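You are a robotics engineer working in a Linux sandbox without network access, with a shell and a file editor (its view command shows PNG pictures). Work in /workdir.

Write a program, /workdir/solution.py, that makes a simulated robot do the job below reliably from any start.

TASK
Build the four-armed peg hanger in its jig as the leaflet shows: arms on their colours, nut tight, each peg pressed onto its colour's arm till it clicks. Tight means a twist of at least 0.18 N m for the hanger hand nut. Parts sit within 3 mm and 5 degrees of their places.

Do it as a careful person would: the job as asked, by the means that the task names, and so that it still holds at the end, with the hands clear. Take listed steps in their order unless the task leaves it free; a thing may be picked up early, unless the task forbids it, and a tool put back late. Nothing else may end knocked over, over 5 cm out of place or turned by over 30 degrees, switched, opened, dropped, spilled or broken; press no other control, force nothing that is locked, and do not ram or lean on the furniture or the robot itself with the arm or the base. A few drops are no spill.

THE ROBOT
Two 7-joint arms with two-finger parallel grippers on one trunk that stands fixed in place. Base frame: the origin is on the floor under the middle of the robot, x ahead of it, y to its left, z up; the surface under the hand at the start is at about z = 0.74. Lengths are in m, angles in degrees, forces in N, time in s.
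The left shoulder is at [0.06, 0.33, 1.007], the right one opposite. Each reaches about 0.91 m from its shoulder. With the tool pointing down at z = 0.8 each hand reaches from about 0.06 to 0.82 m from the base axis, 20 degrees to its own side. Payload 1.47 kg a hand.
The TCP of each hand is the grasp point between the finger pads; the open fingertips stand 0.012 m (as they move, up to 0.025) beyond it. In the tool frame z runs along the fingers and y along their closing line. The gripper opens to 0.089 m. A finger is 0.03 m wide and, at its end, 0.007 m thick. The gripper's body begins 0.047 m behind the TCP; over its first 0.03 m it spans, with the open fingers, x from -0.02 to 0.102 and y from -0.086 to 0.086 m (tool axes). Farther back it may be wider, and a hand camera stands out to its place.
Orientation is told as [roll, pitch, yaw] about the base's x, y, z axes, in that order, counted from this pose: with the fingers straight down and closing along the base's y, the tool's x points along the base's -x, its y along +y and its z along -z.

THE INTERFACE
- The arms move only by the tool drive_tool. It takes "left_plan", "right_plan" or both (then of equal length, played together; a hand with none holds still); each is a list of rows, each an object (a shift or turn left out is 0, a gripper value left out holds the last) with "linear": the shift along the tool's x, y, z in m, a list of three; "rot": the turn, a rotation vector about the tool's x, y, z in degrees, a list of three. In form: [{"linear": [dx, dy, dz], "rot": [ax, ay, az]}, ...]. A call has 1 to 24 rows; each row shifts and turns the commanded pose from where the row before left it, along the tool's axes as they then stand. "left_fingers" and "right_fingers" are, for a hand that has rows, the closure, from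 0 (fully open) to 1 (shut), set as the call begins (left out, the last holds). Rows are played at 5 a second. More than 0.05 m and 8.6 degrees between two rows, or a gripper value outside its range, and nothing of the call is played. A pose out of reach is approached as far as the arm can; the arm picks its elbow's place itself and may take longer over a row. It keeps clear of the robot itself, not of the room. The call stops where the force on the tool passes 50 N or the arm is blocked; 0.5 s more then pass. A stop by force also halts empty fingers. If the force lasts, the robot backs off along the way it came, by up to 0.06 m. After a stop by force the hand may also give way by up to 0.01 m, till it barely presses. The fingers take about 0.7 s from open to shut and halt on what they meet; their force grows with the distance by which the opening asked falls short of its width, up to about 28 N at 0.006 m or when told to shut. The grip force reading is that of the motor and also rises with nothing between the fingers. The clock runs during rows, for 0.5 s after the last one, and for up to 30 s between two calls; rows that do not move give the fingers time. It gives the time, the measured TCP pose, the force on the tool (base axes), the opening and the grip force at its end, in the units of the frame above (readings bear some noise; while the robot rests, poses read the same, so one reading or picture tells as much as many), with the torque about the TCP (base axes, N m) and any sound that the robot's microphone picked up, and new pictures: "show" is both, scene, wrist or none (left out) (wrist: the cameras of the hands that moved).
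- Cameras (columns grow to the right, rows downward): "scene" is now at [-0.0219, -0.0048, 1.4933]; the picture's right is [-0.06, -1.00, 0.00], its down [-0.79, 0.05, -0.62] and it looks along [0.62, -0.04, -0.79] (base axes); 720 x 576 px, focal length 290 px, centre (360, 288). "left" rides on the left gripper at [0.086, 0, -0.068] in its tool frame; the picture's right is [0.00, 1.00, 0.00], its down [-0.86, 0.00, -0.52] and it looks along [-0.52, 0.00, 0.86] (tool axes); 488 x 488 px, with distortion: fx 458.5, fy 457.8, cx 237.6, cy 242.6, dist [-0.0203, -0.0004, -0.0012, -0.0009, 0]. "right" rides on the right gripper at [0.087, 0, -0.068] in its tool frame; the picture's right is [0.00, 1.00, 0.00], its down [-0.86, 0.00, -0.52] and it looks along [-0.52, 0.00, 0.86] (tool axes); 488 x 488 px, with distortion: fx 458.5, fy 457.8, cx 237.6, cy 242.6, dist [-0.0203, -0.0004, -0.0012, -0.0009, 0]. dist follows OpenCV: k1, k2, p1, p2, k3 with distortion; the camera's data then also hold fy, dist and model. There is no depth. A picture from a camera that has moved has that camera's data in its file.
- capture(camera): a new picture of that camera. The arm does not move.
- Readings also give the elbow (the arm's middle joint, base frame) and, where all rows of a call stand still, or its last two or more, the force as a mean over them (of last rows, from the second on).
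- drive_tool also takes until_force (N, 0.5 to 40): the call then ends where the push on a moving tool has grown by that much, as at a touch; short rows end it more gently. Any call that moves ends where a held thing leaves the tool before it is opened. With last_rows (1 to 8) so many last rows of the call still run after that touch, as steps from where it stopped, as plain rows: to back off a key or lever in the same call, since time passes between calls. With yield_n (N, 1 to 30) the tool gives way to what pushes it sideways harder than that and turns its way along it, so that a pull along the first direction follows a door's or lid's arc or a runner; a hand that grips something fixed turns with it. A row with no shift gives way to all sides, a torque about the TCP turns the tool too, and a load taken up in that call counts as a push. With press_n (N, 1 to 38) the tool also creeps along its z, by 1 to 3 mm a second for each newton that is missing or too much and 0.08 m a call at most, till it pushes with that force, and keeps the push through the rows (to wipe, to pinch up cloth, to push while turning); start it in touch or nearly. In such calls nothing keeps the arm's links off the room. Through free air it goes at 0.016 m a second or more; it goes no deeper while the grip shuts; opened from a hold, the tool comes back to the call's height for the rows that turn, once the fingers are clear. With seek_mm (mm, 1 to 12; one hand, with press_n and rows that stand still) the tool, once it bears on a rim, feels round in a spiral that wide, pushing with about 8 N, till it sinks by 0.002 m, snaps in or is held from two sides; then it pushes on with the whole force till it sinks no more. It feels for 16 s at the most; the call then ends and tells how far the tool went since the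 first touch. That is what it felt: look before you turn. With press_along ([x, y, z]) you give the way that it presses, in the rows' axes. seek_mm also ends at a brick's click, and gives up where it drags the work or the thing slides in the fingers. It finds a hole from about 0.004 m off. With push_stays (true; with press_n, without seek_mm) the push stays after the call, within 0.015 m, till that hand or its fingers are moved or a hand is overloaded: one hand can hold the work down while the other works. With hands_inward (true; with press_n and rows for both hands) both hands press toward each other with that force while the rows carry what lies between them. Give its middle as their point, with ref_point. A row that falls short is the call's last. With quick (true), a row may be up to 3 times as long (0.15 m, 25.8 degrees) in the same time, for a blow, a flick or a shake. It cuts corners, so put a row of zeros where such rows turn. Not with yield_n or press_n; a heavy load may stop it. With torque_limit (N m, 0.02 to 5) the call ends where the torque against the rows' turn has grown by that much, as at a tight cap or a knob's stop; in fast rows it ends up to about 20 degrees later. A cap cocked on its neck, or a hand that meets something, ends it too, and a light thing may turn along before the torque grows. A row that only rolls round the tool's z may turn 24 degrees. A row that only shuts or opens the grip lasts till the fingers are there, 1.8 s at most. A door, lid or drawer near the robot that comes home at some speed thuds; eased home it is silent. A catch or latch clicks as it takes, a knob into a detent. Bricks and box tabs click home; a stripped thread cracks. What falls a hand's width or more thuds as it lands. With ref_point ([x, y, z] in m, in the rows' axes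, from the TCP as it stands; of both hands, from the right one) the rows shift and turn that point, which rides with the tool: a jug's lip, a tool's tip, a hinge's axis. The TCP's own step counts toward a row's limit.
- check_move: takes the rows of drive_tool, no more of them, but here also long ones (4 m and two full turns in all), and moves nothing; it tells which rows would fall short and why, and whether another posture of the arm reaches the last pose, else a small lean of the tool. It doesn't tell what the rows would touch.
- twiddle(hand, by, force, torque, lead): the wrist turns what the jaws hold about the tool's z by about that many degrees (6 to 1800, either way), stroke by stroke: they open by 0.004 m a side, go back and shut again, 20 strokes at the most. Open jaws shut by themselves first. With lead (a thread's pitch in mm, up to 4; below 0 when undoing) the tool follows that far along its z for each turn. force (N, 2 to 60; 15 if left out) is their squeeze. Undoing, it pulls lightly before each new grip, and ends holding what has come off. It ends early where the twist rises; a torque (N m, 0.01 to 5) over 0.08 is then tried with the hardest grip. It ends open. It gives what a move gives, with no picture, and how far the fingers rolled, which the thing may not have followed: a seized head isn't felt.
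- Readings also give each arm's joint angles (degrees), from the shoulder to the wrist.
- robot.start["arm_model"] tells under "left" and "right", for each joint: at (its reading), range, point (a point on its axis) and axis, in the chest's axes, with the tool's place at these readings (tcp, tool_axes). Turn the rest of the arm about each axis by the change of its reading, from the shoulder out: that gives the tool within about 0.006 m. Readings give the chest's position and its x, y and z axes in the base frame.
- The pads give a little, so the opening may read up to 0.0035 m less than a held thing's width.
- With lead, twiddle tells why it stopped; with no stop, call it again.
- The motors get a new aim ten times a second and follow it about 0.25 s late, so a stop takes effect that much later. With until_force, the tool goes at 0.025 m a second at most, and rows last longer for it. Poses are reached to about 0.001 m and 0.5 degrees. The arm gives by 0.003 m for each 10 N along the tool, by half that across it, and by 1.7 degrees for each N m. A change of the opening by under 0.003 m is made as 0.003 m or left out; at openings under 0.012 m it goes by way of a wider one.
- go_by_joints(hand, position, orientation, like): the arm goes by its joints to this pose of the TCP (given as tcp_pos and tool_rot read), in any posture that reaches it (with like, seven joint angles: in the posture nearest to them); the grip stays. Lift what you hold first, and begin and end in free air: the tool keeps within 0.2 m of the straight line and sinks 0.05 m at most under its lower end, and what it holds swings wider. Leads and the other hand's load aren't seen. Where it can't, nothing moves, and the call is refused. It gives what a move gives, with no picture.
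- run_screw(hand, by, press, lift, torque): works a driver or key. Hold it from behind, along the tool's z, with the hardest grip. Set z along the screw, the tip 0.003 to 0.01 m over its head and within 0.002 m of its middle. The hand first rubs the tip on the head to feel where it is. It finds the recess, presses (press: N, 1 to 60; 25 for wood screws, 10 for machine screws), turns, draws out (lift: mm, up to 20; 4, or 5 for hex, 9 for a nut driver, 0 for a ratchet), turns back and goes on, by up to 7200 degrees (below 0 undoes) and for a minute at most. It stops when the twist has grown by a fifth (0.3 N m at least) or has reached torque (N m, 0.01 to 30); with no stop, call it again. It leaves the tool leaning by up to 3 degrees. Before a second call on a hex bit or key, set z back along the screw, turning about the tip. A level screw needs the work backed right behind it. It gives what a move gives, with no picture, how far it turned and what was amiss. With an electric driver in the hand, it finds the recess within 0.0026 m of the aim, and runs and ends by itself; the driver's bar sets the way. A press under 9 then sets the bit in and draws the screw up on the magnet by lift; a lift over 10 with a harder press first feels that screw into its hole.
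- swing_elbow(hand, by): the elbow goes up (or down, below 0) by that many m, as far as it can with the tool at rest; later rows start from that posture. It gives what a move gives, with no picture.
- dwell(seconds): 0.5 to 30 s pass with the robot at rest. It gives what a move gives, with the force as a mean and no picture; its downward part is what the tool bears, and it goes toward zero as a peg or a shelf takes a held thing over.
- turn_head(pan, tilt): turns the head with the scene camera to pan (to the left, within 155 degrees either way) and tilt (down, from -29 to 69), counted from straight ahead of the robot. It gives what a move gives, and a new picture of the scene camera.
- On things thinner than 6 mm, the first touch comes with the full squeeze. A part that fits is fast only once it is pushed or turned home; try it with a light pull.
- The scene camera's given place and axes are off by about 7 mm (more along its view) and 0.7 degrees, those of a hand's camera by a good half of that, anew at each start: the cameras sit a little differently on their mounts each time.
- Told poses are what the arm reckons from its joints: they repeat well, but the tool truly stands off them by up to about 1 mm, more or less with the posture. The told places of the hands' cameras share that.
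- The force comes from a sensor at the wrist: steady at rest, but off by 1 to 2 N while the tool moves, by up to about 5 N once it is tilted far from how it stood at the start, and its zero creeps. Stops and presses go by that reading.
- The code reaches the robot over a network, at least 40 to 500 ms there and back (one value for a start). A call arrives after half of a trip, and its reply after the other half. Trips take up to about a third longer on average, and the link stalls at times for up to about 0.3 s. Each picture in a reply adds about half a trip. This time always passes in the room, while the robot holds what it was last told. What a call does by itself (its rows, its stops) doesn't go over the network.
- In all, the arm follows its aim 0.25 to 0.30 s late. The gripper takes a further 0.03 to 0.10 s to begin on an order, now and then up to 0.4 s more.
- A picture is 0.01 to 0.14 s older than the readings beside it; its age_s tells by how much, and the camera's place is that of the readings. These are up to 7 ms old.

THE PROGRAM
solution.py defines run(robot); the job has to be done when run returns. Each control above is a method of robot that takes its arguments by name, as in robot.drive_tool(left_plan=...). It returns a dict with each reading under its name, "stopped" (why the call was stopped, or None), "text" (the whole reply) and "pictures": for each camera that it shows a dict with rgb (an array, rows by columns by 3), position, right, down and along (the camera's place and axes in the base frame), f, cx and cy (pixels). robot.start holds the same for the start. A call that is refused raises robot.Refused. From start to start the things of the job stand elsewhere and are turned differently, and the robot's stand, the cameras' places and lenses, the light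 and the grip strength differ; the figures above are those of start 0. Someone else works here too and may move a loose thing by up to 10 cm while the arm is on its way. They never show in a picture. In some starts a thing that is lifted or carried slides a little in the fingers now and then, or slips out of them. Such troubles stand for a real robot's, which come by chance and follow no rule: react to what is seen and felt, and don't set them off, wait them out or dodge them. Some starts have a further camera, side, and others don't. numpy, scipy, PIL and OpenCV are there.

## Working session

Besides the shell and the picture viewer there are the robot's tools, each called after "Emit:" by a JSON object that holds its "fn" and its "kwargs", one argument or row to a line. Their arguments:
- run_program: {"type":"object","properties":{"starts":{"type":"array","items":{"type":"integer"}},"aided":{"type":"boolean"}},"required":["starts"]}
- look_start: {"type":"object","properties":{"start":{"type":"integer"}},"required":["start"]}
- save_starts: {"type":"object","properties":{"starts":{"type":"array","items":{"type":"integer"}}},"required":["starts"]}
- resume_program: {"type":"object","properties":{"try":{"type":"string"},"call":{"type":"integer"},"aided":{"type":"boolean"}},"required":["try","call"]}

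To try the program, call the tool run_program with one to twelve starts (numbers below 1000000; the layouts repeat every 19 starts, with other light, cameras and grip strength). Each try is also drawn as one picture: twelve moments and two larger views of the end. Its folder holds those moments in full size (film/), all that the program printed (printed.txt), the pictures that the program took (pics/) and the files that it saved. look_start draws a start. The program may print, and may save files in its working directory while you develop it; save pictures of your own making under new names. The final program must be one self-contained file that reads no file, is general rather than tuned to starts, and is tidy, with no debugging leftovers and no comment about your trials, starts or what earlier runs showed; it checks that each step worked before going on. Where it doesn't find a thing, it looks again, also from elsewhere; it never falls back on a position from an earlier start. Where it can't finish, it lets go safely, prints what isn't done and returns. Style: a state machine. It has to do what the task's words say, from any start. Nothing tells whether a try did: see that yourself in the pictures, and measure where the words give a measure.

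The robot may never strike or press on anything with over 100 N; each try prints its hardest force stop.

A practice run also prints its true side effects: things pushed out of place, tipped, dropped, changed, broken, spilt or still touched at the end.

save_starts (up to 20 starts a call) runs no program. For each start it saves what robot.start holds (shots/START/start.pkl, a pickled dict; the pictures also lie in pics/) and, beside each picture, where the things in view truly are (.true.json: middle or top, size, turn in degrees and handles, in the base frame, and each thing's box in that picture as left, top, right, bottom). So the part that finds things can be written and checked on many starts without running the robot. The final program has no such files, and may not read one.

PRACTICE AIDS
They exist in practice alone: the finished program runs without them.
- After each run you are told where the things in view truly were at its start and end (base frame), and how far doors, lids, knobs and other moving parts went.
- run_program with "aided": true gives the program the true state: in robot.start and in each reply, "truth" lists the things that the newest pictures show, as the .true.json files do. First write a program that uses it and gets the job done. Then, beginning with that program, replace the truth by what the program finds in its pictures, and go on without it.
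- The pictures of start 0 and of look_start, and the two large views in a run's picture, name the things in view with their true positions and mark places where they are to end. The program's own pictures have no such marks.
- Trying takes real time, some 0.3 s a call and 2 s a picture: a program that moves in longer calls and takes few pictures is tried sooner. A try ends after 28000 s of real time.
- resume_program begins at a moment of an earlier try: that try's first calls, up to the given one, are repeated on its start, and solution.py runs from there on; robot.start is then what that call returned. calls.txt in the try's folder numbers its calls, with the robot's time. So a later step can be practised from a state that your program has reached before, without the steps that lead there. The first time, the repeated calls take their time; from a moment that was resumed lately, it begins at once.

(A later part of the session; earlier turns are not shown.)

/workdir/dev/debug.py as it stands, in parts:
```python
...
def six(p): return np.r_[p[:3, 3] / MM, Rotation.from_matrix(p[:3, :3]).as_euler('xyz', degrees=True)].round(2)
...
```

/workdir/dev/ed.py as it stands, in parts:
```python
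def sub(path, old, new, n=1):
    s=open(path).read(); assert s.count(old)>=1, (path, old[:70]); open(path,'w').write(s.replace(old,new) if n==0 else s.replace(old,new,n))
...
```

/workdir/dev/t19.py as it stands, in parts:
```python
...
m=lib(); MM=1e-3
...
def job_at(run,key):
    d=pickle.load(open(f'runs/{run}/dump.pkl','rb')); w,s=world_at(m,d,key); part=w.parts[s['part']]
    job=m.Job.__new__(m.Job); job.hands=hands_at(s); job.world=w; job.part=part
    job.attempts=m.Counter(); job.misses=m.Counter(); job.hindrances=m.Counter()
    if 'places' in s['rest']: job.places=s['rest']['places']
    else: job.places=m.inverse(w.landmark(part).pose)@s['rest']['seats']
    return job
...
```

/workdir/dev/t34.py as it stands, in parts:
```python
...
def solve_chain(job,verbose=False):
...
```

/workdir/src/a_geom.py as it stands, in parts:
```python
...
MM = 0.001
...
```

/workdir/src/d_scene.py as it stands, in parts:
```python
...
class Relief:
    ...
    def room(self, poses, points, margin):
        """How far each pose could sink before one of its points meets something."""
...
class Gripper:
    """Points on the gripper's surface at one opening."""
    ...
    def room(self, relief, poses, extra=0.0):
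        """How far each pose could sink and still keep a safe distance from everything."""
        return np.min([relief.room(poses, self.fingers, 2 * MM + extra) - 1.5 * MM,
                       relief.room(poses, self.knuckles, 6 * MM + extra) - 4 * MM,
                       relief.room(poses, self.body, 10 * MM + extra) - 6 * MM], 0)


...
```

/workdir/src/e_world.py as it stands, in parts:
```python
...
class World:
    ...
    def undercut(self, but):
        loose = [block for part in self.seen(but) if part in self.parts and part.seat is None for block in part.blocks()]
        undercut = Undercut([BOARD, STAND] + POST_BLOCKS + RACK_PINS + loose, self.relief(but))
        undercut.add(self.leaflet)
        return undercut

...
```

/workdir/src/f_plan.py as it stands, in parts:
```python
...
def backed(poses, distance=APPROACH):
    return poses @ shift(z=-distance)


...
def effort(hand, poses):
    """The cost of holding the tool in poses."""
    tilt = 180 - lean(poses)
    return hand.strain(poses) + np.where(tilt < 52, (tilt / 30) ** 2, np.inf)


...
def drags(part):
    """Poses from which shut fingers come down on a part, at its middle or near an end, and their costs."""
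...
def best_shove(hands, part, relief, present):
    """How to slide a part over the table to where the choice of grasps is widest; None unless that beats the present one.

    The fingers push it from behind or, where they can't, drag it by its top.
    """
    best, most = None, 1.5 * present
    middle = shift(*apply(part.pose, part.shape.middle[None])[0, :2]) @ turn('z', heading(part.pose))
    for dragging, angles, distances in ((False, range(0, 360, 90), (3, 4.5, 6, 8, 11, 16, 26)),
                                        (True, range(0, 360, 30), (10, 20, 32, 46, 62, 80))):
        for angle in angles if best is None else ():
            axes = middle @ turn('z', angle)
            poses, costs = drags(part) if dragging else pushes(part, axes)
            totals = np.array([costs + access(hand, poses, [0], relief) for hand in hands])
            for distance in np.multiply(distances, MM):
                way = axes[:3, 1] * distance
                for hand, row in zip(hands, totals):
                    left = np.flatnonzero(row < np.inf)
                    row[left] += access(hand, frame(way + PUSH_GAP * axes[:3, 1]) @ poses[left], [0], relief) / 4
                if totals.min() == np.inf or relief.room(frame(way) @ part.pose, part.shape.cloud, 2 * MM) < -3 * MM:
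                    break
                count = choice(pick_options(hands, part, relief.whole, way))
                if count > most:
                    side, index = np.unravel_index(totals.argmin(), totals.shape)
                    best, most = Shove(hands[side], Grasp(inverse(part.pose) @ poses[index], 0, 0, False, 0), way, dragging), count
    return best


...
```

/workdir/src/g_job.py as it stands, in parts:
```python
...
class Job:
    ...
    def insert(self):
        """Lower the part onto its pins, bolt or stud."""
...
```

```bash
cd /workdir && sed -n 1,330p src/g_job.py
```

```text
# ---------------------------------------------------------------- the job

OVERVIEW = [(0.08, 0.03), (0.08, 0.27), (-0.12, 0.31)]      # spots to look at, on a hand's own side
OUTSKIRTS = [(-0.16, 0.0), (0.22, 0.1), (0.2, 0.42), (-0.05, 0.48)]
NEAR, FAR = 0.19, 0.44      # distances to look from
PROBES = np.array([(0, 0), (0, 0), (1.5, 0), (-1.5, 0), (0, 0), (0, 1.3), (0, -1.3), (2.8, 0), (-2.8, 0)]) * MM    # aims after misses
NUT_TORQUE, NUT_PITCH = 0.27, 1.5
ASIDE = 24 * MM
STRAIGHT = 2 * MM       # how far an arm's outer stud may lie off its line
EMPTY = 6 * MM      # shut fingers hold nothing under this opening
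DRAG_DEPTH = 1.2 * MM       # how hard the fingers bear on a part that they drag
ATTEMPTS = 16


class Job:
    """The state machine. Each state is a method that returns the next state, or None at the end."""

    def __init__(self, robot):
        self.hands = [Hand(robot, name) for name in ('right', 'left')]
        self.world = World()
        self.calibrated = False
        self.part = None        # the part being worked on
        self.places = None      # the poses in which it may sit, on its landmark
        self.seat = None        # the one chosen
        self.hand = None        # the hand and the grasp for it
        self.grasp = None
        self.way = None         # along which it is to be pushed or dragged
        self.dragging = False
        self.holding = False
        self.unloaded = None    # the force reading before the part touched its seat
        self.trouble = None
        self.attempts = Counter()
        self.hindrances = Counter()     # how often the fingers met something on their way to a part
        self.misses = Counter()         # how often a part did not go onto its seat
        self.corrections = Counter()    # how often an arm was taken to be straightened

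    @property
    def seats(self):
        return self.world.landmark(self.part).pose @ self.places

    @property
    def held(self):
        """The pose of the part in the hand."""
        return self.hand.pose @ inverse(self.grasp.pose)

    def run(self):
        state = self.find_jig
        while state:
            try:
                state = state()
            except TROUBLES as trouble:
                print(f'{self.part or "jig"}: {trouble}')
                self.trouble = trouble
                self.attempts[self.part] += 1
                state = self.recover if self.attempts[self.part] < ATTEMPTS else self.give_up

    # ------------------------------------------------------------ moving and looking

    def travel(self, hand, goal, opening=None, relief=None):
        """Take a hand to a pose in free air, with the other one out of the way."""
        for other in self.hands:
            if other is not hand and not other.parked:
                self.park(other, relief=relief)
        self.go(hand, goal, opening, relief)

    def go(self, hand, goal, opening=None, relief=None):
        carrying = self.holding and hand is self.hand
        load = apply(inverse(self.grasp.pose), self.part.shape.cloud) if carrying else None
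        narrower = opening is not None and opening < hand.opening
        hand.parked = False
        way = route(hand, goal, opening if narrower else hand.opening, relief or self.world.relief(), load)
        for stretch in np.array_split(way, len(way) // 16 + 1):
            hand.move(stretch, rest=1, opening=opening if narrower else None)
            hand.lift_elbow()
        if opening is not None and opening > hand.opening + 2 * MM:
            hand.grip(opening)

    def park(self, hand, aside=0.42, relief=None):
        place = shift(0.37 - hand.jig[0, 3], hand.side * aside, 0.24) @ turn('z', 180) @ DOWN
        self.go(hand, place, relief=relief)
        hand.parked = True

    def views(self, hand, points, distance, count):
        """Pictures of points from several sides."""
        pictures = []
        for pose in viewpoints(hand, np.reshape(points, (-1, 3)), distance, count, self.world.relief(self.part)):
            self.travel(hand, pose, None if self.holding else FULL_OPENING)
            pictures.append(hand.look())
        return pictures

    def overview(self, hand):
        return [picture for x, y in OVERVIEW for picture in self.views(hand, (x, hand.side * y, BOARD_Z), FAR, 2)]

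    def close_views(self, points, count=3):
        middle = points.mean(0)
        some = points[np.linspace(0, len(points) - 1, 12).astype(int)]
        return self.views(self.nearest_hand(middle), some - some.mean(0) + middle, NEAR, count)

    def nearest_hand(self, point):
        return min(self.hands, key=lambda hand: np.linalg.norm(apply(hand.jig, point[None])[0] - hand.shoulder)
                   + 0.06 * hand.parked)

    def inspect(self, part, points):
        """Look closely at what seems to be a part. Tells whether it is one; if so, its pose is taken."""
        pictures = self.close_views(points)
        clumps_seen = self.world.traces(part, pictures, points.mean(0)) if pictures else []
        part.inspected = any(self.world.identify(part, clump, pictures) for clump in clumps_seen[:2])
        return part.inspected

    # ------------------------------------------------------------ states: getting to know the place

    def find_jig(self):
        """Find the hub from high up."""
        anything = Relief([box((-400, 600), (-700, 700), (0, 70))])
        hand, other = self.hands
        hand.jig = other.jig = shift(0.55, 0, HUB_ABOVE_FLOOR)
        self.park(other, 0.34, anything)
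        for y, x in itertools.product((-0.04, 0.08, -0.2), (-0.14, -0.24, -0.05)):
            self.go(hand, shift(x, y, 0.26) @ DOWN, relief=anything)
            found = find_hub(hand.look(), 0)
            if found:
                hub = hand.jig @ found[1]
                hand.jig = other.jig = shift(*hub[:2, 3], HUB_ABOVE_FLOOR) @ turn('z', heading(hub))
                return self.survey
        raise Trouble('the hub is not to be seen')

    def survey(self):
        """Calibrate each hand on the jig, and look over the table with it."""
        world, overview = self.world, []
        for hand in self.hands:
            close = self.views(hand, (0, 0, 0), NEAR, 4)
            self.feel_level(hand)
            far = self.overview(hand)
            hand.learn_mount(close + far)
            hand.white_gain = white_gain(close)
            for picture in close + far:
                picture.develop()
            if not calibrate(hand, close + far):
                raise Trouble(f'the {hand.name} camera does not agree with the jig')
            overview += far
        self.calibrated = True
        leaflet = find_leaflet(overview)
        world.leaflet = world.leaflet if leaflet is None else leaflet
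        world.take_stock(overview)
        return self.next_step

    def feel_level(self, hand):
        """Touch a post's top with the fingertips, which fixes the jig's height."""
        opening = 6 * MM
        post = turn('z', hand.side * 135) @ shift(0.15, 0, fingertip(opening)) @ DOWN
        self.travel(hand, raised(post, 25 * MM), opening)
        hand.look()
        for depth, back in ((45 * MM, 4 * MM), (33 * MM, 25 * MM)):
            if not hand.touch(raised(hand.aimed, -depth), 2):
                raise Trouble('the post is not there')
            hand.jig = raised(hand.jig, hand.pose[2, 3] - fingertip(hand.opening))
            hand.move([raised(post, back)])

    def take_stock(self):
        """Look over the whole table again, as things may have been moved."""
        self.world.take_stock([picture for hand in self.hands for picture in self.overview(hand)])
        return self.next_step

    # ------------------------------------------------------------ states: choosing and finding a part

    def next_step(self):
        """Choose the next part and its seats, in the leaflet's order."""
        world = self.world
        loose = [part for part in world.parts if part.seat is None]
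        if not loose:
            return self.realign
        first = loose[0]
        alike = [part for part in loose if part.shape is first.shape and (part.shape is ARM or part.colour == first.colour)]
        missing = [part for part in alike if part.pose is None]
        if missing:
            self.part = missing[0]
            return self.search
        if first.shape is ARM:
            self.part = self.choose_arm(alike)
            seats = arm_seat(self.part.colour)[None]
        elif first.shape is PEG:
            self.part, seats = self.choose_peg(alike)
        else:
            self.part = first
            height = ARM_TOP if first is world.plate else PLATE_TOP
            seats = np.array([shift(z=height) @ turn('z', yaw) for yaw in range(0, 360, 30)])
        self.places = inverse(world.landmark(self.part).pose) @ seats
        return self.plan if self.part.inspected else self.examine

    def choose_arm(self, arms):
        """The arm that lies nearest to the seats of the others, so that none of them comes to lie over it."""
        def clearance(arm):
            lines = [apply(arm_seat(other.colour), ARM.cloud[::9]) for other in arms if other is not arm]
            return min((np.linalg.norm(line[:, :2] - arm.pose[:2, 3], axis=1).min() for line in lines), default=0)
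        return min(arms, key=lambda arm: clearance(arm) + (lean(arm.pose) > 60))

    def choose_peg(self, pegs):
        """The peg for the next free stud, out of the easiest way to share the studs among the pegs.

        The studs are taken from the hub outward, unless the hand has to lean far over the inner ones to reach the last.
        """
        arm = self.world.arms[pegs[0].colour]
        seats = [np.array([arm.pose @ shift(x * MM, 0, ARM_TOP) @ turn('z', yaw) for yaw in (0, 180)]) for x in STUDS]
        steep = np.array([grasp.pose for grasp in GRASPS[PEG] if lean(grasp.pose) > 155])
        if min(hand.strain(seats[-1][:, None] @ steep).min() for hand in self.hands) > 1:
            seats.reverse()
        seats = [seat for seat in seats if all(gap(seat[0], peg.pose)[0] > 15 * MM for peg in self.world.pegs_on(arm))]
        costs = []
        for peg in pegs:
            relief = self.world.relief(peg)
            options = pick_options(self.hands, peg, relief)
            costs.append([getattr(direct_option(peg, options, seat, relief), 'cost', 30 if options else 60) for seat in seats])
        order = min(itertools.permutations(range(len(pegs))),
                    key=lambda order: sum(costs[peg][stud] * 0.99 ** stud for stud, peg in enumerate(order)))
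        return pegs[order[0]], seats[0]

    def examine(self):
        """Measure the part from close by."""
        part = self.part
        if self.inspect(part, apply(part.pose, part.shape.cloud)):
            return self.plan
        raise Lost('it is not where it was')

    def search(self):
        """Look for a part: around where it was last, then all over the table."""
        part, world, pictures, tried = self.part, self.world, [], []
        spots = [(x, hand.side * y) for spots in (OVERVIEW, OUTSKIRTS) for hand in self.hands for x, y in spots]
        spots.sort(key=lambda spot: np.linalg.norm(spot - part.last_seen[:2]))
        for spot in [part.last_seen[:2]] + spots:
            target = np.r_[spot, BOARD_Z]
            pictures += self.views(self.nearest_hand(target), target, FAR, 3)
            world.read_rack(pictures)
            if part.pose is not None:
                return self.next_step
            for clump in world.traces(part, pictures)[:3]:
                if all(np.linalg.norm(clump.mean(0) - place) > 20 * MM for place in tried):
                    tried.append(clump.mean(0))
                    if self.inspect(part, clump):
                        return self.next_step
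        self.attempts[part] += ATTEMPTS // 2
        raise Trouble('it is not to be found')

    # ------------------------------------------------------------ states: moving a part

    def plan(self):
        """Choose the hand and the grasp: straight to the seat if possible, else by way of the board."""
        part, relief = self.part, self.world.relief(self.part)
        options = pick_options(self.hands, part, relief)
        hindered = self.hindrances[part] > 1
        cramped = not options or self.attempts[part] < ATTEMPTS // 2 and (options[0].cost > DARING or hindered)
        if cramped and all(gap(part.pose, pin)[0] > 3 * MM for pin in RACK):
            shove = best_shove(self.hands, part, self.world.undercut(part), 0 if hindered else choice(options))
            if shove:
                self.hand, self.grasp, self.way, self.dragging = shove
                return self.shove
        best = direct_option(part, options, self.seats, relief)
        if options and (best is None or best.cost > options[0].cost + 12):
            stops = stopovers(self.hands, part, self.seats, relief)
            ways = [option._replace(cost=option.cost + 6 + best_stopover(option.hand, option.grasp, *stops, relief)[0])
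                    for option in options[:60]]
            best = min(ways + [best] * bool(best), key=lambda option: option.cost)
        if best is None or best.cost == np.inf:
            raise Lost('no grasp reaches it')
        _, self.hand, self.grasp = best
        return self.pick

    def shove(self):
        """Push or drag the part a little way over the table, to where it can be gripped."""
        part, hand = self.part, self.hand
        self.sight_part()
        self.reach()
        if self.dragging:
            hand.touch(raised(hand.aimed, -18 * MM), 2, 2 * MM)
            hand.drive([raised(hand.aimed, -DRAG_DEPTH)], rest=1)
        hand.touch(frame(self.way + PUSH_GAP * unit(self.way)) @ hand.aimed, 6 if self.dragging else 4, 2 * MM)
        hand.move([backed(hand.aimed)], rest=1)
        part.pose, part.inspected = frame(self.way) @ part.pose, False
        self.hindrances[part] = 0
        return self.once_more()

    def once_more(self):
        self.attempts[self.part] += 1
        return self.examine if self.attempts[self.part] < ATTEMPTS else self.give_up

    def pick(self):
        """Grip the part and lift it."""
        part, hand, grasp = self.part, self.hand, self.grasp
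        self.sight_part()
        self.reach()
        self.close()
        error = step_between(part.pose @ grasp.pose, hand.pose) * (1, 0, 1, 0, 1, 0)
        grasp = grasp._replace(pose=grasp.pose @ nudge(error))
        self.grasp = rolled(grasp, hand.opening) if grasp.askew else grasp
        self.holding = True
        part.forget()
        if hand.touch(raised(hand.aimed, 14 * MM), 12, 5 * MM):
            self.let_go()
            raise Lost('it is caught')
        hand.move([raised(hand.aimed, 20 * MM)], rest=1)
        self.check_hold(hand.look())
        return self.deliver

    def sight_part(self):
        """Go to just above the part and check its place from there."""
        part, hand = self.part, self.hand
        self.travel(hand, backed(part.pose @ self.grasp.pose), self.grasp.opening)
        fit = self.world.measure(part, part.pose, part.doubt, [hand.look()])
        if fit.support < 0.5 or fit.count < 20 or gap(fit.pose, part.pose)[0] > 5 * MM:
            raise Lost('it is not where it was')
        part.pose = fit.pose

    def reach(self):
        """Go the last stretch to the part."""
        hand, goal = self.hand, self.part.pose @ self.grasp.pose
        hand.move([backed(goal, 22 * MM)], rest=1)
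        hand.settle(backed(goal, 22 * MM), 0.6 * MM)
        if not hand.touch(goal, 5):
            hand.settle(goal, 0.5 * MM)
        elif gap(hand.pose, goal)[0] > (2.5 + 1.5 * min(2, self.hindrances[self.part])) * MM:
            self.hindrances[self.part] += 1
            raise Lost('the fingers met something on the way to it')

    def close(self):
        """Shut the fingers, and see by their opening that they hold the part."""
        hand, grasp = self.hand, self.grasp
        hand.grip(0)
        if not (8 * MM if grasp.askew else grasp.width - 3.5 * MM) < hand.opening < grasp.width + 2.5 * MM:
            hand.grip(grasp.opening)
```

```bash
cd /workdir && sed -n 331,600p src/g_job.py; cat dev/debug.py dev/build.sh dev/t19.py dev/t34.py dev/exp_drop.py; cat /tmp/x.py | head -5
```

```text
            raise Lost('the fingers did not close on it')

    def check_hold(self, picture):
        """See how the part sits between the fingers. Tells how far it has moved there."""
        part, hand = self.part, self.hand
        if hand.opening < EMPTY:
            raise Dropped('the fingers are empty')
        guess, roll = picture.tool @ inverse(self.grasp.pose), 10 if self.grasp.askew else 0.4
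        pads = picture.tool @ shift(z=fingertip(hand.opening) - 8 * MM)
        sideways = 1.5 + 4 * abs(picture.tool[2, 0]) if part.shape is PEG else 4
        steady = self.world.measure(part, guess, spread((0.3, 1, 0.3), (roll, 0.4, 0.5)), [picture], axes=pads)
        slid = self.world.measure(part, guess, spread((sideways, 1, 5), (roll, 8, 0.5)), [picture], axes=pads,
                                  reaches=(24, 14, 8, 4, 2))
        unsure = part.shape is PEG and gap(guess, slid.pose)[0] < 2.2 * MM
        fit = slid if slid.support > steady.support + 0.12 and not unsure else steady
        if fit.support < 0.45:
            return 0.0
        self.grasp = self.grasp._replace(pose=inverse(fit.pose) @ picture.tool)
        return gap(guess, fit.pose)[0]

    def deliver(self):
        """Carry the part to just over its seat, if the grasp allows, and see part and seat in one picture.

        A peg is held a little aside for that, as it does not stand out against its arm.
        """
        part, hand, world = self.part, self.hand, self.world
        for _ in range(4):
            cost, seat = best_seat(hand, part, self.grasp, self.seats, world.relief())
            if cost == np.inf:
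                break
            overs = [seat @ shift(0, side * ASIDE * (part.shape is PEG), part.shape.entry + 8 * MM) @ self.grasp.pose
                     for side in (1, -1)]
            self.travel(hand, max(overs, key=lambda pose: hand.posture(pose).spare))
            picture = hand.look()
            if self.check_hold(picture) < 1.5 * MM:
                self.seat = self.sight_seat(seat, picture)
                return self.insert
        return self.set_down

    def sight_seat(self, seat, picture):
        """A seat where a picture shows it, going by the thing that the held part is to be put on."""
        part, world = self.part, self.world
        mark, held = world.landmark(part), picture.tool @ inverse(self.grasp.pose)
        place, blinds = inverse(mark.pose) @ seat, [(part.colour, apply(held, block)) for block in part.shape.blocks]
        if part.shape is PEG:
            if not world.follow(mark, [picture], blinds) and not self.misses[part]:
                raise self.miss('its arm is not where it was')
            return mark.pose @ place
        fit = world.measure(mark, mark.pose, spread((2, 2, 0.1), (0.1, 0.1, 2)), [picture], blinds, reaches=(10, 5, 2))
        return fit.pose @ place if fit.support > 0.7 and fit.count > 25 else seat

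    def set_down(self):
        """Lay the part on a free spot of the board, to take it anew."""
        self.lay_aside()
        return self.once_more()

    def lay_aside(self):
        part, hand, relief = self.part, self.hand, self.world.relief()
        cost, pose = best_stopover(hand, self.grasp, *stopovers(self.hands, part, self.seats, relief), relief)
        if cost == np.inf:
            raise Trouble('there is no place to lay it down')
        self.travel(hand, raised(pose, 20 * MM) @ self.grasp.pose)
        self.check_hold(hand.look())
        hand.move([raised(pose, 8 * MM) @ self.grasp.pose])
        if hand.touch(raised(hand.aimed, -15 * MM), 2, 2 * MM) and lean(pose) > 10:
            hand.move([raised(hand.aimed, 2 * MM)])
        self.leave()
        start, opening = hand.aimed, hand.opening
        for step in range(1, SLIP_STEPS + 1):
            hand.drive([slipped(start, step)], rest=1, opening=opening + step * SLIP_OPENING)
        self.draw_back()

    def leave(self):
        """Note that the held part stays where it is."""
        part = self.part
        part.pose, part.doubt, part.inspected = self.held, spread(1.5, 3), False
        self.holding = False

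    def let_go(self):
        self.leave()
        self.open_up(RELEASE_OPENING)

    def open_up(self, extra):
        self.hand.grip(self.hand.opening + extra)
        self.draw_back()

    def draw_back(self):
        hand = self.hand
        hand.move([backed(hand.aimed, 14 * MM)], row_shift=7 * MM)
        hand.move([backed(hand.aimed, APPROACH - 14 * MM)], rest=1)

    # ------------------------------------------------------------ states: fitting a part

    def height(self):
        """How far the held part is over its seat."""
        return self.held[2, 3] - self.seat[2, 3]

    def miss(self, what):
        self.misses[self.part] += 1
        return Trouble(what)

    def insert(self):
        """Lower the part onto its pins, bolt or stud."""
        part, hand = self.part, self.hand
        probe = shift(*PROBES[self.misses[part] % len(PROBES)], part.shape.entry + 2 * MM)
        over = self.seat @ probe @ self.grasp.pose
        hand.move([over], rest=1)
        hand.settle(over, 0.3 * MM)
        hand.clicked, self.unloaded = False, hand.force
        hand.touch(raised(hand.aimed, -part.shape.entry - 8 * MM), 4, 2.5 * MM)
        if part.shape is PEG:
            return self.press_home
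        if part.shape is NUT:
            return self.tighten
        if self.height() > 2 * MM:
            raise self.miss('it does not go down')
        self.let_go()
        return self.verify

    def press_home(self):
        """Press the peg until it clicks. One that does not click but holds against a light pull is looked at."""
        part, hand = self.part, self.hand
        if self.height() > 1.5 * MM:
            hand.press(self.held, self.height() + 3 * MM, 18 if self.misses[part] < 4 else 30, self.unloaded)
        if hand.clicked:
            self.holding, part.pose, part.seat = False, self.seat, self.seat
            if np.linalg.norm(self.seat[:2, 3]) > ARM_RADIUS + np.mean(STUDS[1:]) * MM:
                return self.straighten
            self.open_up(RELEASE_OPENING)
            return self.next_step
        if hand.touch(raised(hand.aimed, 12 * MM), 8):
            self.let_go()
            return self.verify
        raise self.miss('it does not click')

    def straighten(self):
        """Lead an arm by its outer peg to both ends of the play that the hub has in the jig, and back to the middle.

        An arm that is askew on the hub slips into line at one of the ends.
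        """
        hand, start = self.hand, self.hand.pose
        x, y = (turn('z', -SEATS[self.part.colour]) @ self.held)[:2, 3]
        for angle in (HUB_PLAY, -HUB_PLAY, 0):
            goal = turn('z', angle - np.degrees(np.arctan2(y, x))) @ start
            if not hand.touch(goal, 5, 1.5 * MM):
                hand.settle(goal)
        self.open_up(SPARE_OPENING)
        return self.next_step

    def tighten(self):
        """Run the nut down until it takes the torque."""
        part, hand = self.part, self.hand
        hand.drive([raised(hand.aimed, -2.5 * MM)])
        self.holding, part.pose, part.doubt = False, self.seat, spread(1.5, 3)
        for _ in range(4):
            hand.call('twiddle', hand=hand.name, by=1800, force=15, torque=NUT_TORQUE, lead=NUT_PITCH)
            tight = 'rose to the torque' in hand.reply['text']
            if tight:
                break
        hand.move([backed(hand.aimed)], rest=1)
        if not tight:
            raise Lost('it does not get tight')
        return self.verify

    def verify(self):
        """See that the part sits as it should."""
        part = self.part
        pictures = [self.hand.look()]
        for _ in range(2):
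            fit = self.world.measure(part, self.seat, spread((2, 2, 0.5), (0.3, 0.3, 3)), pictures)
            distance, angle = gap(self.seat, fit.pose)
            if fit.support > 0.7 and fit.count > 25 and distance < 2.5 * MM and (angle < 1.5 or part.shape is not ARM):
                part.seat = self.seat
                part.pose = level(fit.pose, self.seat[2, 3])
                return self.next_step
            pictures = self.close_views(apply(self.seat, part.shape.cloud))
        raise Lost('it does not sit right')

    def realign(self):
        """Measure anew where the jig stands and how the arms lie on it, as both give to a push."""
        world = self.world
        pictures = self.views(self.hand, (0, 0, 0), FAR, 3)
        fit = world.measure(world.posts, np.eye(4), spread((8, 8, 0.3), (0.1, 0.1, 2)), pictures, reaches=(14, 8, 4, 2))
        if fit.support > 0.5 and fit.count > 120:
            for hand in self.hands:
                hand.jig = hand.jig @ level(fit.pose, 0)
            for picture in pictures:
                picture.develop()
        for arm in world.arms.values():
            if arm.seat is not None:
                world.follow(arm, pictures)
        return self.deliver if self.holding else self.review

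    def review(self):
        """See that the arms lie on their lines; if they do not, take the worst one by an outer peg."""
        askew = [arm for arm in self.world.arms.values() if off_line(arm) > STRAIGHT and self.corrections[arm] < 3]
        if not askew:
            return self.withdraw
        arm = max(askew, key=off_line)
        self.corrections[arm] += 1
        for peg in self.world.pegs_on(arm)[:0:-1]:
            for option in pick_options(self.hands, peg, self.world.relief(peg)):
                if is_square(option.grasp) and option.cost < DARING:
                    self.part, self.hand, self.grasp = peg, option.hand, option.grasp
                    self.travel(self.hand, backed(peg.pose @ self.grasp.pose), self.grasp.opening)
                    self.reach()
                    self.close()
                    return self.straighten
        return self.review

    # ------------------------------------------------------------ states: trouble, and the end

    def recover(self):
        """Back away, drop what is no longer known, and go on from there."""
        part, trouble, self.trouble = self.part, self.trouble, None
        if self.holding and (isinstance(trouble, Dropped) or self.hand.opening < EMPTY):
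            self.holding = False
            part.last_seen = self.held[:3, 3]
        elif isinstance(trouble, Lost) and part.seat is None:
            if not part.inspected:
                part.forget()
            part.inspected = False
        for hand in self.hands:
            if not self.holding and hand.reading('grip_force') > 10:
                hand.grip(hand.opening + RELEASE_OPENING)
            if hand.pose[2, 3] < 0.12:
                hand.drive([raised(hand.aimed, 25 * MM) if self.holding else backed(hand.aimed, 30 * MM)], row_shift=10 * MM)
        if not self.calibrated:
            return self.find_jig
        if self.holding:
            return {1: self.realign, 4: self.set_down}.get(self.misses[part], self.deliver)
        return self.take_stock if self.attempts[part] % 4 == 0 else self.next_step

    def give_up(self):
        """Put down what is held: on a free spot, or else on whatever is under it."""
        for put_down in (self.lay_aside, self.lower):
            try:
                if self.holding:
                    put_down()
            except TROUBLES as trouble:
                print(f'{self.part}: {trouble}')
        return self.withdraw

    def lower(self):
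        self.hand.touch(raised(self.hand.aimed, TABLE_Z - self.hand.aimed[2, 3]), 3, 10 * MM)
        self.let_go()

    def withdraw(self):
        """Take the hands clear and tell what is not done."""
        for hand in self.hands:
            try:
                if not hand.parked:
                    self.park(hand)
            except TROUBLES as trouble:
                print(trouble)
        undone = [str(part) for part in self.world.parts if part.seat is None]
        print('Not fitted: ' + ', '.join(undone) if undone else 'The hanger is built.')
        return None


def run(robot):
    Job(robot).run()


# ================= development wrapper (not part of the final program)
import pickle, time, traceback, os
np.set_printoptions(suppress=True, linewidth=250, precision=2)
LOG = open('log.txt', 'w'); PICS = []; CALLS = [0]; SNAPS = {}; JOB = [None]
def log(*a): print(*a, file=LOG, flush=True)
def six(p): return np.r_[p[:3, 3] / MM, Rotation.from_matrix(p[:3, :3]).as_euler('xyz', degrees=True)].round(2)
def mmdeg(s): return np.r_[s[:3] / MM, np.degrees(s[3:])].round(2)

class Spy:
    def __init__(self, robot): self._r = robot; self.start = robot.start; self.Refused = robot.Refused
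    def __getattr__(self, name):
        def f(**k):
            r = getattr(self._r, name)(**k); CALLS[0] += 1
            if name != 'capture':
                h = k.get('hand') or ('left' if 'left_plan' in k else 'right')
                extra = [l for l in r['text'].splitlines() if not l.startswith(('t:', 'left_', 'right_', 'chest', 'head')) and 'joints allow' not in l]
                extra = [l.replace('the force on the tool changed by as much as was asked; the commanded pose now lies on the row\'s line, as far along as the tool got', 'TOUCH') for l in extra]
                if abs(r[h + '_elbow'][1]) > 0.46: extra.append(f'ELBOW {r[h + "_elbow"]}')
                o = ' '.join(f'{a[-7:]}={np.round(b, 2)}' for a, b in k.items() if 'plan' not in a and a != 'hand')
                log(f'    #{CALLS[0]} t{r["t"]} {h[0]} {name if name != "drive_tool" else len(k[h + "_plan"])}', o or '', r[h + '_tcp_pos'], r[h + '_tool_rot'] if np.linalg.norm(r[h + '_force']) > 3 else '', 'F', r[h + '_force'], 'T', r[h + '_wrist_torque'], 'w', r[h + '_grip_width'], r[h + '_grip_force'], ' | '.join(extra)[:600])
            return r
        return f

_look = Hand.look
def look(self):
    p = _look(self); p.index = len(PICS)
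    PICS.append(dict(hand=self.name, opening=p.opening, told=p.told, told_tool=p.told_tool, focal=p.focal, centre=p.centre, distortion=p.distortion,
                     raw=cv2.imencode('.png', p.raw)[1], tag=STATE[0], call=CALLS[0]))
    log(f'   pic {p.index} #{CALLS[0]} off', mmdeg(self.offset)[:3], 'J', self.reading('joint angles')); return p
Hand.look = look
MEASURES = []
_wm = World.measure
def wm(self, part, guess, doubt, pictures, blinds=(), **o):
    f = _wm(self, part, guess, doubt, pictures, blinds, **o); ax = o.get('axes', guess)
    log(f'   measure {part} pics {[p.index for p in pictures]} sup {f.support:.2f} n {f.count} pose', six(f.pose), 'step', mmdeg(step_between(ax, f.pose @ inverse(guess) @ ax)))
    MEASURES.append(dict(part=self.parts.index(part) if part in self.parts else -1, guess=guess, doubt=doubt, pics=[p.index for p in pictures], o=o, fit=tuple(f), poses=[q.pose for q in self.parts]))
    return f
World.measure = wm
_rec = recognise
def recognise(shape, colour, clump, pictures, others):
    f = _rec(shape, colour, clump, pictures, others)
    log(f'   recognise {colour} {shape.name} pics {[p.index for p in pictures]} clump {len(clump)} {(clump.mean(0) / MM).round()} sup {f.support:.2f} n {f.count} pose', six(f.pose)); return f

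STATE = ['']
STOP = lambda job: False
_lg = Job.open_up
def lg(self, *a):
    if self.seat is not None: log('  let go', self.part, mmdeg(step_between(self.seat, self.hand.pose @ inverse(self.grasp.pose))), self.hand.clicked)
    return _lg(self, *a)
Job.open_up = lg
HAND_KEYS = ('jig', 'mount', 'told_mount', 'offset', 'white_gain', 'aim', 'parked', 'shoulder', 'reply', 'clicked')
def snapshot(job, name):
    idx = lambda p: None if p is None else job.world.parts.index(p)
    rest = {k: v for k, v in job.__dict__.items() if k not in ('hands', 'world', 'part', 'hand', 'grasp', 'attempts', 'misses', 'hindrances', 'corrections', 'trouble', 'pictures', 'to_review', 'find_jig')}
    return pickle.dumps(dict(state=name, hands={h.name: {k: ({a: b for a, b in h.reply.items() if a not in ('pictures', 'truth')} if k == 'reply' else getattr(h, k)) for k in HAND_KEYS} for h in job.hands},
                parts=[{k: v for k, v in p.__dict__.items() if k != 'shape'} for p in job.world.parts], part=idx(job.part),
                hand=job.hand and job.hand.name, grasp=job.grasp and tuple(job.grasp), rest=rest))
def wrap(name):
    f = getattr(Job, name)
    def g(self, *a):
        STATE[0] = name; SNAPS[CALLS[0], name] = snapshot(self, name); t0 = time.process_time()
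        log(f'STATE {name} #{CALLS[0]} {self.part}')
        if name in ('press_home', 'tighten'): log('  short', mmdeg(step_between(self.seat, self.hand.pose @ inverse(self.grasp.pose))), 'seat', six(self.seat))
        if name == 'straighten' and self.hand.clicked: log('  let go', self.part, mmdeg(step_between(self.seat, self.held)), 'True+')
        if name == 'review': log('  OFF', [round(off_line(a) / MM, 1) for a in self.world.arms.values()])
        if name == 'next_step' and STOP(self): return self.withdraw
        try: r = f(self, *a)
        except Trouble as t: log('TROUBLE', type(t).__name__, t); raise
        except Exception: log('TROUBLE', traceback.format_exc()); raise
        if name == 'survey':
            for h in self.hands: log('  CAL', h.name, six(h.jig), mmdeg(step_between(np.eye(4), h.mount)), (h.told_mount[:3, 3] / MM).round(2), h.white_gain)
            log('  missing', [str(p) for p in self.world.parts if p.pose is None], 'leaflet', (self.world.leaflet[[0, -1]] / MM).round().tolist())
        if name in ('plan', 'pick', 'deliver'): log('  grasp', self.hand.name, six(self.grasp.pose), 'askew', self.grasp.askew, 'w', round(self.grasp.width, 4), round(self.grasp.opening, 4), 'cpu', round(time.process_time() - t0, 1))
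        return r
    g.__name__ = name
    setattr(Job, name, g)
for n in 'find_jig survey next_step examine search plan pick deliver set_down insert verify tighten review recover withdraw give_up press_home take_stock straighten realign shove'.split():
    if hasattr(Job, n): wrap(n)

def restore(robot, path, call, name):
    d = pickle.load(open(path, 'rb')); s = pickle.loads(d['snaps'][call, name])
    job = Job.__new__(Job); job.hands = []; job.world = World(); job.world.leaflet = d['leaflet']
    for n in ('right', 'left'):
        h = Hand.__new__(Hand); h.robot, h.name, h.side, h.clicked = robot, n, 1 if n == 'left' else -1, False; h.__dict__.update(s['hands'][n]); job.hands.append(h)
    for p, v in zip(job.world.parts, s['parts']): p.__dict__.update(v)
    job.part = None if s['part'] is None else job.world.parts[s['part']]
    job.hand = next((h for h in job.hands if h.name == s['hand']), None); g = s['grasp']; job.grasp = g and (Grasp(g[0], g[2], g[3], False) if np.ndim(g[1]) else Grasp(*g))
    job.attempts = Counter(); job.misses = Counter(); job.hindrances = Counter(); job.corrections = Counter(); job.trouble = None; job.calibrated = True; job.seat = None; job.__dict__.update({k: v for k, v in s['rest'].items() if k != 'seats'}); CALLS[0] = call
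    return job

def run(robot):
    spy = Spy(robot)
    job = restore(spy, *RESUME) if RESUME else Job(spy)
    try:
        if 'experiment' in globals(): experiment(job)
        else:
            if RESUME: job.find_jig = getattr(job, RESUME[2])
            job.run()
    except Exception: log(traceback.format_exc()); print(traceback.format_exc()[-600:])
    finally:
        pickle.dump(dict(hands={h.name: {k: getattr(h, k) for k in HAND_KEYS[:5] + ('shoulder',)} for h in job.hands}, pics=PICS, snaps=SNAPS, measures=MEASURES, leaflet=job.world.leaflet.astype(np.float32)), open('dump.pkl', 'wb'))
#!/bin/bash
# build.sh [resume-tuple] [extra file]
cd /workdir; cat src/*.py dev/debug.py > solution.py; echo "RESUME = ${1:-None}" >> solution.py
[ -n "$2" ] && cat $2 >> solution.py
python3 -c "import ast;ast.parse(open('solution.py').read())"; cd /tmp && python3 -c "
import sys,time; t=time.time(); exec(open('/workdir/solution.py').read()); print('ok',round(time.time()-t,1),{k.name:len(v) for k,v in GRASPS.items()})"
import sys,time; sys.path.insert(0,'dev')
from load import *
m=lib(); MM=1e-3
def hands_at(s):
    out=[]
    for n in ('right','left'):
        H=m.Hand.__new__(m.Hand); H.__dict__.update(s['hands'][n]); H.name=n; H.side=1 if n=='left' else -1; out.append(H)
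    return out
def job_at(run,key):
    d=pickle.load(open(f'runs/{run}/dump.pkl','rb')); w,s=world_at(m,d,key); part=w.parts[s['part']]
    job=m.Job.__new__(m.Job); job.hands=hands_at(s); job.world=w; job.part=part
    job.attempts=m.Counter(); job.misses=m.Counter(); job.hindrances=m.Counter()
    if 'places' in s['rest']: job.places=s['rest']['places']
    else: job.places=m.inverse(w.landmark(part).pose)@s['rest']['seats']
    return job
def chain(run,key,fix=None):
    job=job_at(run,key); w,part=job.world,job.part
    if fix is not None: part.pose=fix(part.pose)
    print(run,part,six(part.pose),'leaflet',(w.leaflet[[0,-1]]*1e3).round().tolist())
    for i in range(5):
        t=time.time()
        print('  options',len(m.pick_options(job.hands,part,w.relief(part))))
        try: job.plan()
        except m.Trouble as e: print('  ',e); return
        g=job.grasp; tool=part.pose@g.pose
        print('  pick',job.hand.name,six(g.pose),g.askew,'tool',six(tool)[:3],'lean',round(180-m.lean(tool)),'spare',round(float(job.hand.posture(tool).spare),3),'cpu',round(time.time()-t,1))
        part.pose=None; relief=w.relief()
        c,seat=m.best_seat(job.hand,part,g,job.seats,relief)
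        if c<np.inf: print('  seat',round(c,1)); return
        c,pose=m.best_stopover(job.hand,g,*m.stopovers(job.hands,part,job.seats,relief),relief)
        print('  lay',round(c,1),six(pose),'lean',round(180-m.lean(pose@g.pose)))
        roll=six(pose)[3]; rest=min(m.LAYINGS[part.shape],key=lambda l:abs(l[0]-roll))[1]
        mid=m.apply(pose,part.shape.middle[None])[0]; p=m.shift(*mid[:2],0)@m.turn('z',m.heading(pose))@m.turn('x',rest)@m.frame(-part.shape.middle)
        part.pose=m.raised(p,m.BOARD_Z-m.apply(p,part.shape.cloud)[:,2].min())
if __name__=='__main__':
    chain('015_start45',(188,'plan'))
    chain('015_start48',(208,'plan'))
import sys,warnings; sys.path.insert(0,'dev'); warnings.simplefilter('ignore')
from t19 import *
def rest_on(part,pose,z=m.BOARD_Z): return m.raised(pose,z-m.apply(pose,part.shape.cloud)[:,2].min())
def solve_chain(job,verbose=False):
    w,part=job.world,job.part; out=[]
    job.attempts=m.Counter()
    for i in range(7):
        t=time.time()
        try: st=job.plan()
        except m.Trouble as e: return out+['NOGRASP']
        if st==job.shove:
            out.append(f'{"drag" if job.dragging else "push"}{round(np.linalg.norm(job.way)*1e3)}'); part.pose=m.frame(job.way)@part.pose; job.attempts[part]+=1; continue
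        g=job.grasp; tool=part.pose@g.pose
        out.append(f'{job.hand.name[0]}{round(180-m.lean(g.pose))}/t{round(180-m.lean(tool))}/w{round(g.width*1e3)}+{round((g.opening-g.width)*1e3)}')
        part.pose=None; relief=w.relief()
        c,seat=m.best_seat(job.hand,part,g,job.seats,relief)
        if c<np.inf: return out+['SEAT']
        c,pose=m.best_stopover(job.hand,g,*m.stopovers(job.hands,part,job.seats,relief),relief)
        if c==np.inf: return out+['NOPLACE']
        out.append(f'lay{round(float(m.lean(pose)))}'+(f'({round(time.time()-t)}s)' if verbose else ''))
        if part.shape is not m.PEG:
            roll=six(pose)[3]; rest=min(m.LAYINGS[part.shape],key=lambda l:abs(l[1]-roll))[2]
            mid=m.apply(pose,part.shape.middle[None])[0]; pose=m.shift(*mid[:2],0)@m.turn('z',m.heading(pose))@m.turn('x',rest)@m.frame(-part.shape.middle)
        part.pose=rest_on(part,pose); job.attempts[part]+=1
    return out+['LOOP']
if __name__=='__main__':
    job=job_at('021_start75',(640,'plan')); print(solve_chain(job,True))

DROP = dict(todo=list(DROP_SHARES), done=set())
_deliver = Job.deliver
def deliver(self):
    part, hand = self.part, self.hand
    if DROP['todo'] and part not in DROP['done'] and part.shape in DROP_SHAPES:
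        DROP['done'].add(part); share = DROP['todo'].pop(0)
        cost, seat = best_seat(hand, part, self.grasp, self.seats, self.world.relief())
        if seat is not None:
            way = route(hand, seat @ shift(0, ASIDE * (part.shape is PEG), part.shape.entry + 8 * MM) @ self.grasp.pose, hand.opening, self.world.relief(), apply(inverse(self.grasp.pose), part.shape.cloud))
            hand.move(way[:max(1, round(share * len(way)))])
            log('FORCED DROP', part, six(self.held)); hand.grip(hand.opening + 5 * MM); hand.grip(0)
            raise Dropped('forced')
    return _deliver(self)
deliver.__name__ = 'deliver'; Job.deliver = deliver
STOP = lambda job: not DROP['todo'] and all(p.seat is not None for p in DROP['done'])
DROP_SHARES=(0.8,0.6,0.9,0.7,1.0,0.5,0.85); DROP_SHAPES=(PEG,)

DROP = dict(todo=list(DROP_SHARES), done=set())
_deliver = Job.deliver
def deliver(self):
```

```bash
cd /workdir && cat dev/load.py dev/ed.py dev/t37.py dev/t35.py; sed -n 118,190p src/b_vision.py
```

```text
import pickle, types, numpy as np, cv2, sys, os
def lib(*names):
    m = types.ModuleType('sol')
    exec(compile(''.join(open(f'/workdir/src/{n}').read() for n in sorted(os.listdir('/workdir/src')) if n.endswith('.py') and (not names or n[0] in names)), 'sol', 'exec'), m.__dict__)
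    return m
def load(m, path):
    d = pickle.load(open(path, 'rb'))
    hands = {}
    for n, h in d['hands'].items():
        hands[n] = types.SimpleNamespace(name=n, opening=0.089, **h)
    pics = []
    for p in d['pics']:
        h = hands[p['hand']]; h.opening = p['opening']; h.told = lambda p=p: p['told_tool']
        raw = p['raw'] if getattr(p['raw'], 'ndim', 1) == 3 else cv2.imdecode(p['raw'], 1)
        t = p['told']
        pic = m.Picture(dict(rgb=raw, position=t[:3, 3], right=t[:3, 0], down=t[:3, 1], along=t[:3, 2], f=p['focal'][0], fy=p['focal'][1], cx=p['centre'][0], cy=p['centre'][1], dist=p['distortion']), h)
        pic.tag = p['tag']; pics.append(pic)
    return hands, pics, d
def mont(ims, cols, out='/workdir/pics/m.png', scale=1.0, labels=None):
    ims = [np.ascontiguousarray(i) for i in ims]
    if scale != 1: ims = [cv2.resize(i, None, fx=scale, fy=scale, interpolation=cv2.INTER_AREA if scale < 1 else cv2.INTER_CUBIC) for i in ims]
    h = max(i.shape[0] for i in ims); w = max(i.shape[1] for i in ims)
    rows = -(-len(ims) // cols); M = np.zeros((rows * h, cols * w, 3), np.uint8)
    for k, i in enumerate(ims):
        i = i.copy()
        cv2.putText(i, str(labels[k] if labels else k), (3, 14), 0, 0.5, (255, 0, 0), 1)
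        M[k // cols * h:k // cols * h + i.shape[0], k % cols * w:k % cols * w + i.shape[1]] = i
    cv2.imwrite(out, M[..., ::-1])

np.set_printoptions(suppress=True, linewidth=250, precision=2)
from scipy.spatial.transform import Rotation
def six(p): return np.r_[p[:3, 3] * 1000, Rotation.from_matrix(p[:3, :3]).as_euler('xyz', degrees=True)].round(2)
def world_at(m, d, key):
    w = m.World(); s = pickle.loads(d['snaps'][key]); w.leaflet = d['leaflet']
    for p, v in zip(w.parts, s['parts']): p.__dict__.update(v)
    return w, s
def draw(m, pic, shape, pose, im=None, col=(255, 255, 255), z=1):
    im = cv2.resize(pic.raw, None, fx=z, fy=z, interpolation=cv2.INTER_CUBIC) if im is None else im
    pts, _ = m.outline(pic, shape, pose, 2.0); r, _ = m.rims(pic, shape, pose)
    for u in pic.project(m.apply(pose, np.r_[pts, r])): cv2.circle(im, tuple(np.rint((u + .5) * z - .5).astype(int).tolist()), 0, col, -1)
    return im
def sub(path, old, new, n=1):
    s=open(path).read(); assert s.count(old)>=1, (path, old[:70]); open(path,'w').write(s.replace(old,new) if n==0 else s.replace(old,new,n))
A,B,C,D,W,F,G=['/workdir/src/'+x for x in 'a_geom.py b_vision.py c_robot.py d_scene.py e_world.py f_plan.py g_job.py'.split()]
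DBG='/workdir/dev/debug.py'
import sys; sys.path.insert(0,'dev')
from t34 import *
hands,pics,d=load(m,'runs/022_start75/dump.pkl')
job=job_at('022_start75',(761,'plan')); w,part=job.world,job.part
ims=[]
for i in (20,21,22,23):
    p=pics[i]; own=m.covered(p,[m.apply(part.pose,q) for q in m.PEG.pieces]); own=cv2.erode(own,np.ones((3,3),np.uint8))>0
    h,s,v=cv2.split(cv2.cvtColor(p.rgb,cv2.COLOR_RGB2HSV)); ow=h-(29.5+11.5*s)
    q=lambda a:np.percentile(a[own],(5,25,50,75,95)).round(2)
    print(i,'mask share',p.masks['yellow'][own].mean().round(2),'h',q(h),'s',q(s),'chroma',q(s*v),'offwood',q(ow))
    im=p.raw.copy(); im[p.masks['yellow']]=(255,0,255); ims.append(im)
    if i==21:
        own=np.zeros_like(own); own[200:380,10:130]=True; print('  wood in shade h',q(h),'s',q(s),'chroma',q(s*v),'offwood',q(ow))
mont(ims,4)
import sys; sys.path.insert(0,'dev')
from t34 import *
seed=int(sys.argv[1]); N=int(sys.argv[2]); rng=np.random.default_rng(seed)
def sample(job):
    w,part=job.world,job.part
    solid=m.Relief([m.BOARD]+m.POST_BLOCKS+[m.box((-29,29),(-40,40),(-86,-6))]+[b for p in w.pegs if p is not part and p.seat is None for b in p.blocks()])
    while True:
        a=m.RACK[rng.integers(12)][:2,3]; b=(m.arm_seat(m.PEG_ORDER[rng.integers(4)])@m.shift(m.STUDS[rng.integers(3)]*MM))[:2,3]
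        xy=a+(b-a)*rng.uniform(0,1)+rng.normal(0,0.025,2)
        if abs(xy[0])>0.135: continue
        tilt=m.turn('x',90) if rng.random()<0.65 else m.turn('y',95)
        pose=rest_on(part,m.shift(*xy)@m.turn('z',rng.uniform(0,360))@tilt@m.frame(-m.PEG.middle))
        if solid.room(pose,m.PEG.cloud,0)[0]>-1*MM: return pose,xy
for i in range(N):
    job=job_at('021_start75',(640,'plan'))
    dx,dy=[(.411,-.03),(.511,-.08),(.561,.02),(.611,-.03),(.511,.02),(.661,-.03)][i%6]
    for h in job.hands: h.jig=m.shift(dx-h.jig[0,3],dy-h.jig[1,3])@h.jig
    job.part.pose,xy=sample(job); p=job.part.pose; t=time.time()
    r=solve_chain(job)
    print(seed,i,dx,(xy*1e3).round(),'head',round(np.degrees(np.arctan2(p[1,2],p[0,2]))),'flat' if abs(p[2,1])>.9 else 'edge',' '.join(r),round(time.time()-t),flush=True)


def seat_edges(picture, to_camera, reach):
    found = []
    for colour in SEATS:
        points, outward = seat_marks(colour)
        pixels = picture.project(points, to_camera)
        along = unit(picture.project(points + MM * np.cross(outward, (0, 0, 1)), to_camera) - pixels)
        normals = along[:, ::-1] * (1, -1)
        normals *= np.sign(dot(normals, picture.project(points + MM * outward, to_camera) - pixels))[:, None]
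        offsets, good = picture.edges(colour, pixels, normals, reach)
        good &= picture.shows(pixels)
        found.append((points[good], (pixels + normals * offsets[:, None])[good], normals[good]))
    return Edges(picture, *map(np.concatenate, zip(*found)))


def find_hub(picture, height):
    """The hub's edges and its pose in the picture's frame, from four colour patches in their order; or None."""
    spots = []
    for colour in SEATS:
        _, _, stats, centres = cv2.connectedComponentsWithStats(picture.masks[colour].astype(np.uint8))
        centres, areas = centres[1:], stats[1:, cv2.CC_STAT_AREA]
        if not (areas > 80).any():
            return None
        largest = np.argsort(-areas)[:min(14, (areas > 80).sum())]
        spots.append(picture.on_level(centres[largest], height) @ (1, 1j, 0))
    pattern = 28 * MM * np.exp(1j * np.radians(list(SEATS.values())))
    groups = np.array(list(itertools.product(*spots)))
    middles = groups.mean(1)
    turns = np.angle((groups - middles[:, None]) @ pattern.conj())
    errors = abs(groups - middles[:, None] - pattern * np.exp(1j * turns[:, None])).max(1)
    best = errors.argmin()
    if errors[best] > 8 * MM:
        return None
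    hub = shift(middles[best].real, middles[best].imag, height) @ turn('z', np.degrees(turns[best]))
    step = np.zeros(6)
    for reach in (10, 6, 3, 2):
        edges = seat_edges(picture, picture.to_camera @ hub @ nudge(step), reach)
        step = solve(lambda s: misfit(edges, picture.to_camera @ hub @ nudge(s)), step, spread(10, (0.5, 0.5, 10)), reach / 3)
    hub = hub @ nudge(step)
    return (edges, hub) if (abs(misfit(edges, picture.to_camera @ hub)) < 1).sum() > 90 else None


def calibrate(hand, pictures):
    """Fit the camera's mount, and the jig's place on its level, to the seats and posts as seen from several sides."""
    def errors(unknowns):
        mount, jig = nudge(unknowns[:6]), before @ nudge(unknowns[6:])
        misfits = [misfit(edges, inverse(edges.picture.told @ mount) @ jig) for edges in sightings]
        return np.concatenate([each - np.clip(each, -1, 1).mean() for each in misfits])

    seats = [found[0] for found in (find_hub(picture, 0) for picture in pictures) if found]
    if len(seats) < 4:
        return False
    for reach in (None, 5, 2):
        sightings = list(seats)
        for picture in pictures if reach else ():
            blinds = screens(picture, POSTS, 'wood', np.eye(4), [(None, piece) for piece in CENTRE])
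            edges = part_edges(picture, POSTS, 'wood', np.eye(4), blinds, reach)[0]
            sightings += [edges] if edges and len(edges.points) > 40 else []
        before, unknowns = hand.jig, np.r_[step_between(np.eye(4), hand.mount), np.zeros(6)]
        for scale in (2, 1) if reach else (20, 4, 1):
            unknowns = solve(errors, unknowns, np.r_[spread(5, 0.6), spread((20, 20, 0.01), (0.05, 0.05, 5))], scale)
        hand.mount, hand.jig = nudge(unknowns[:6]), level(before @ nudge(unknowns[6:]), before[2, 3])
        for picture in pictures:
            picture.develop()
    return np.median(abs(errors(unknowns))) < 0.8


def white_gain(pictures):
    """The gains that make the bare parts of the hub grey."""
    bare = np.concatenate([apply(turn('z', angle), box((28, 32, 36), (-4, 0, 4), [0])) for angle in (0, 90, 180, 270)])
    white = np.concatenate([picture.at(picture.raw, picture.project(bare)) for picture in pictures]) + 1.0
    return np.median(white.mean(1, keepdims=True) / white, 0)
```

```bash
cd /workdir && cat > dev/t38.py <<'E'
import sys; sys.path.insert(0,'dev')
from t34 import *
job=job_at('022_start75',(761,'plan'))
print(six(job.part.pose)); t=time.time()
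print(solve_chain(job,True),time.time()-t)
E
python3 - <<'E'
import sys; sys.path.insert(0,'/workdir/dev')
from ed import *
sub(F,"(10, 20, 32, 46, 62, 80)","(10, 20, 32, 46, 62, 80, 100, 125, 150)")
E
python3 dev/t38.py
```

```text
[  48.15   76.44  -78.82  -89.69   -0.19 -163.7 ]
['NOGRASP'] 0.8129260540008545
```

```bash
cd /workdir && cat > dev/t39.py <<'E'
import sys; sys.path.insert(0,'dev')
from t34 import *
job=job_at('022_start75',(761,'plan')); w,part=job.world,job.part
rel=w.undercut(part); poses,costs=m.drags(part)
print([str(p) for p in w.parts if p.seat is not None])
for h in job.hands:
    print(h.name, six(h.jig))
    e=m.effort(h,poses); print(' effort ok',np.isfinite(e).sum(),len(e))
    g=m.Gripper(0)
    for nm,r in (('fingers',rel.room(poses,g.fingers,2*MM)-1.5*MM),('knuck',rel.room(poses,g.knuckles,6*MM)-4*MM),('body',rel.room(poses,g.body,10*MM)-6*MM)):
        print('  ',nm,((r>=0)&np.isfinite(e)).sum())
    r0=g.room(rel,poses); r1=g.room(rel,m.backed(poses,0.3*m.APPROACH)); r2=g.room(rel.whole,m.backed(poses,m.APPROACH))
    ok=np.isfinite(e)
    print('  at',(ok&(r0>=0)).sum(),'+0.3',(ok&(r0>=0)&(r1>=0)).sum(),'+1',(ok&(r0>=0)&(r1>=0)&(r2>=0)).sum())
E
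python3 dev/t39.py
```

```text
['yellow arm', 'blue arm', 'green arm', 'pink arm', 'white clamp plate', 'orange nut', 'pink peg', 'pink peg', 'pink peg', 'yellow peg', 'yellow peg']
right [661.99 -29.06 839.47   0.     0.    -0.02]
 effort ok 199 864
   fingers 164
   knuck 1
   body 0
  at 0 +0.3 0 +1 0
left [661.38 -30.39 838.88   0.     0.     0.02]
 effort ok 286 864
   fingers 247
   knuck 3
   body 0
  at 0 +0.3 0 +1 0
```

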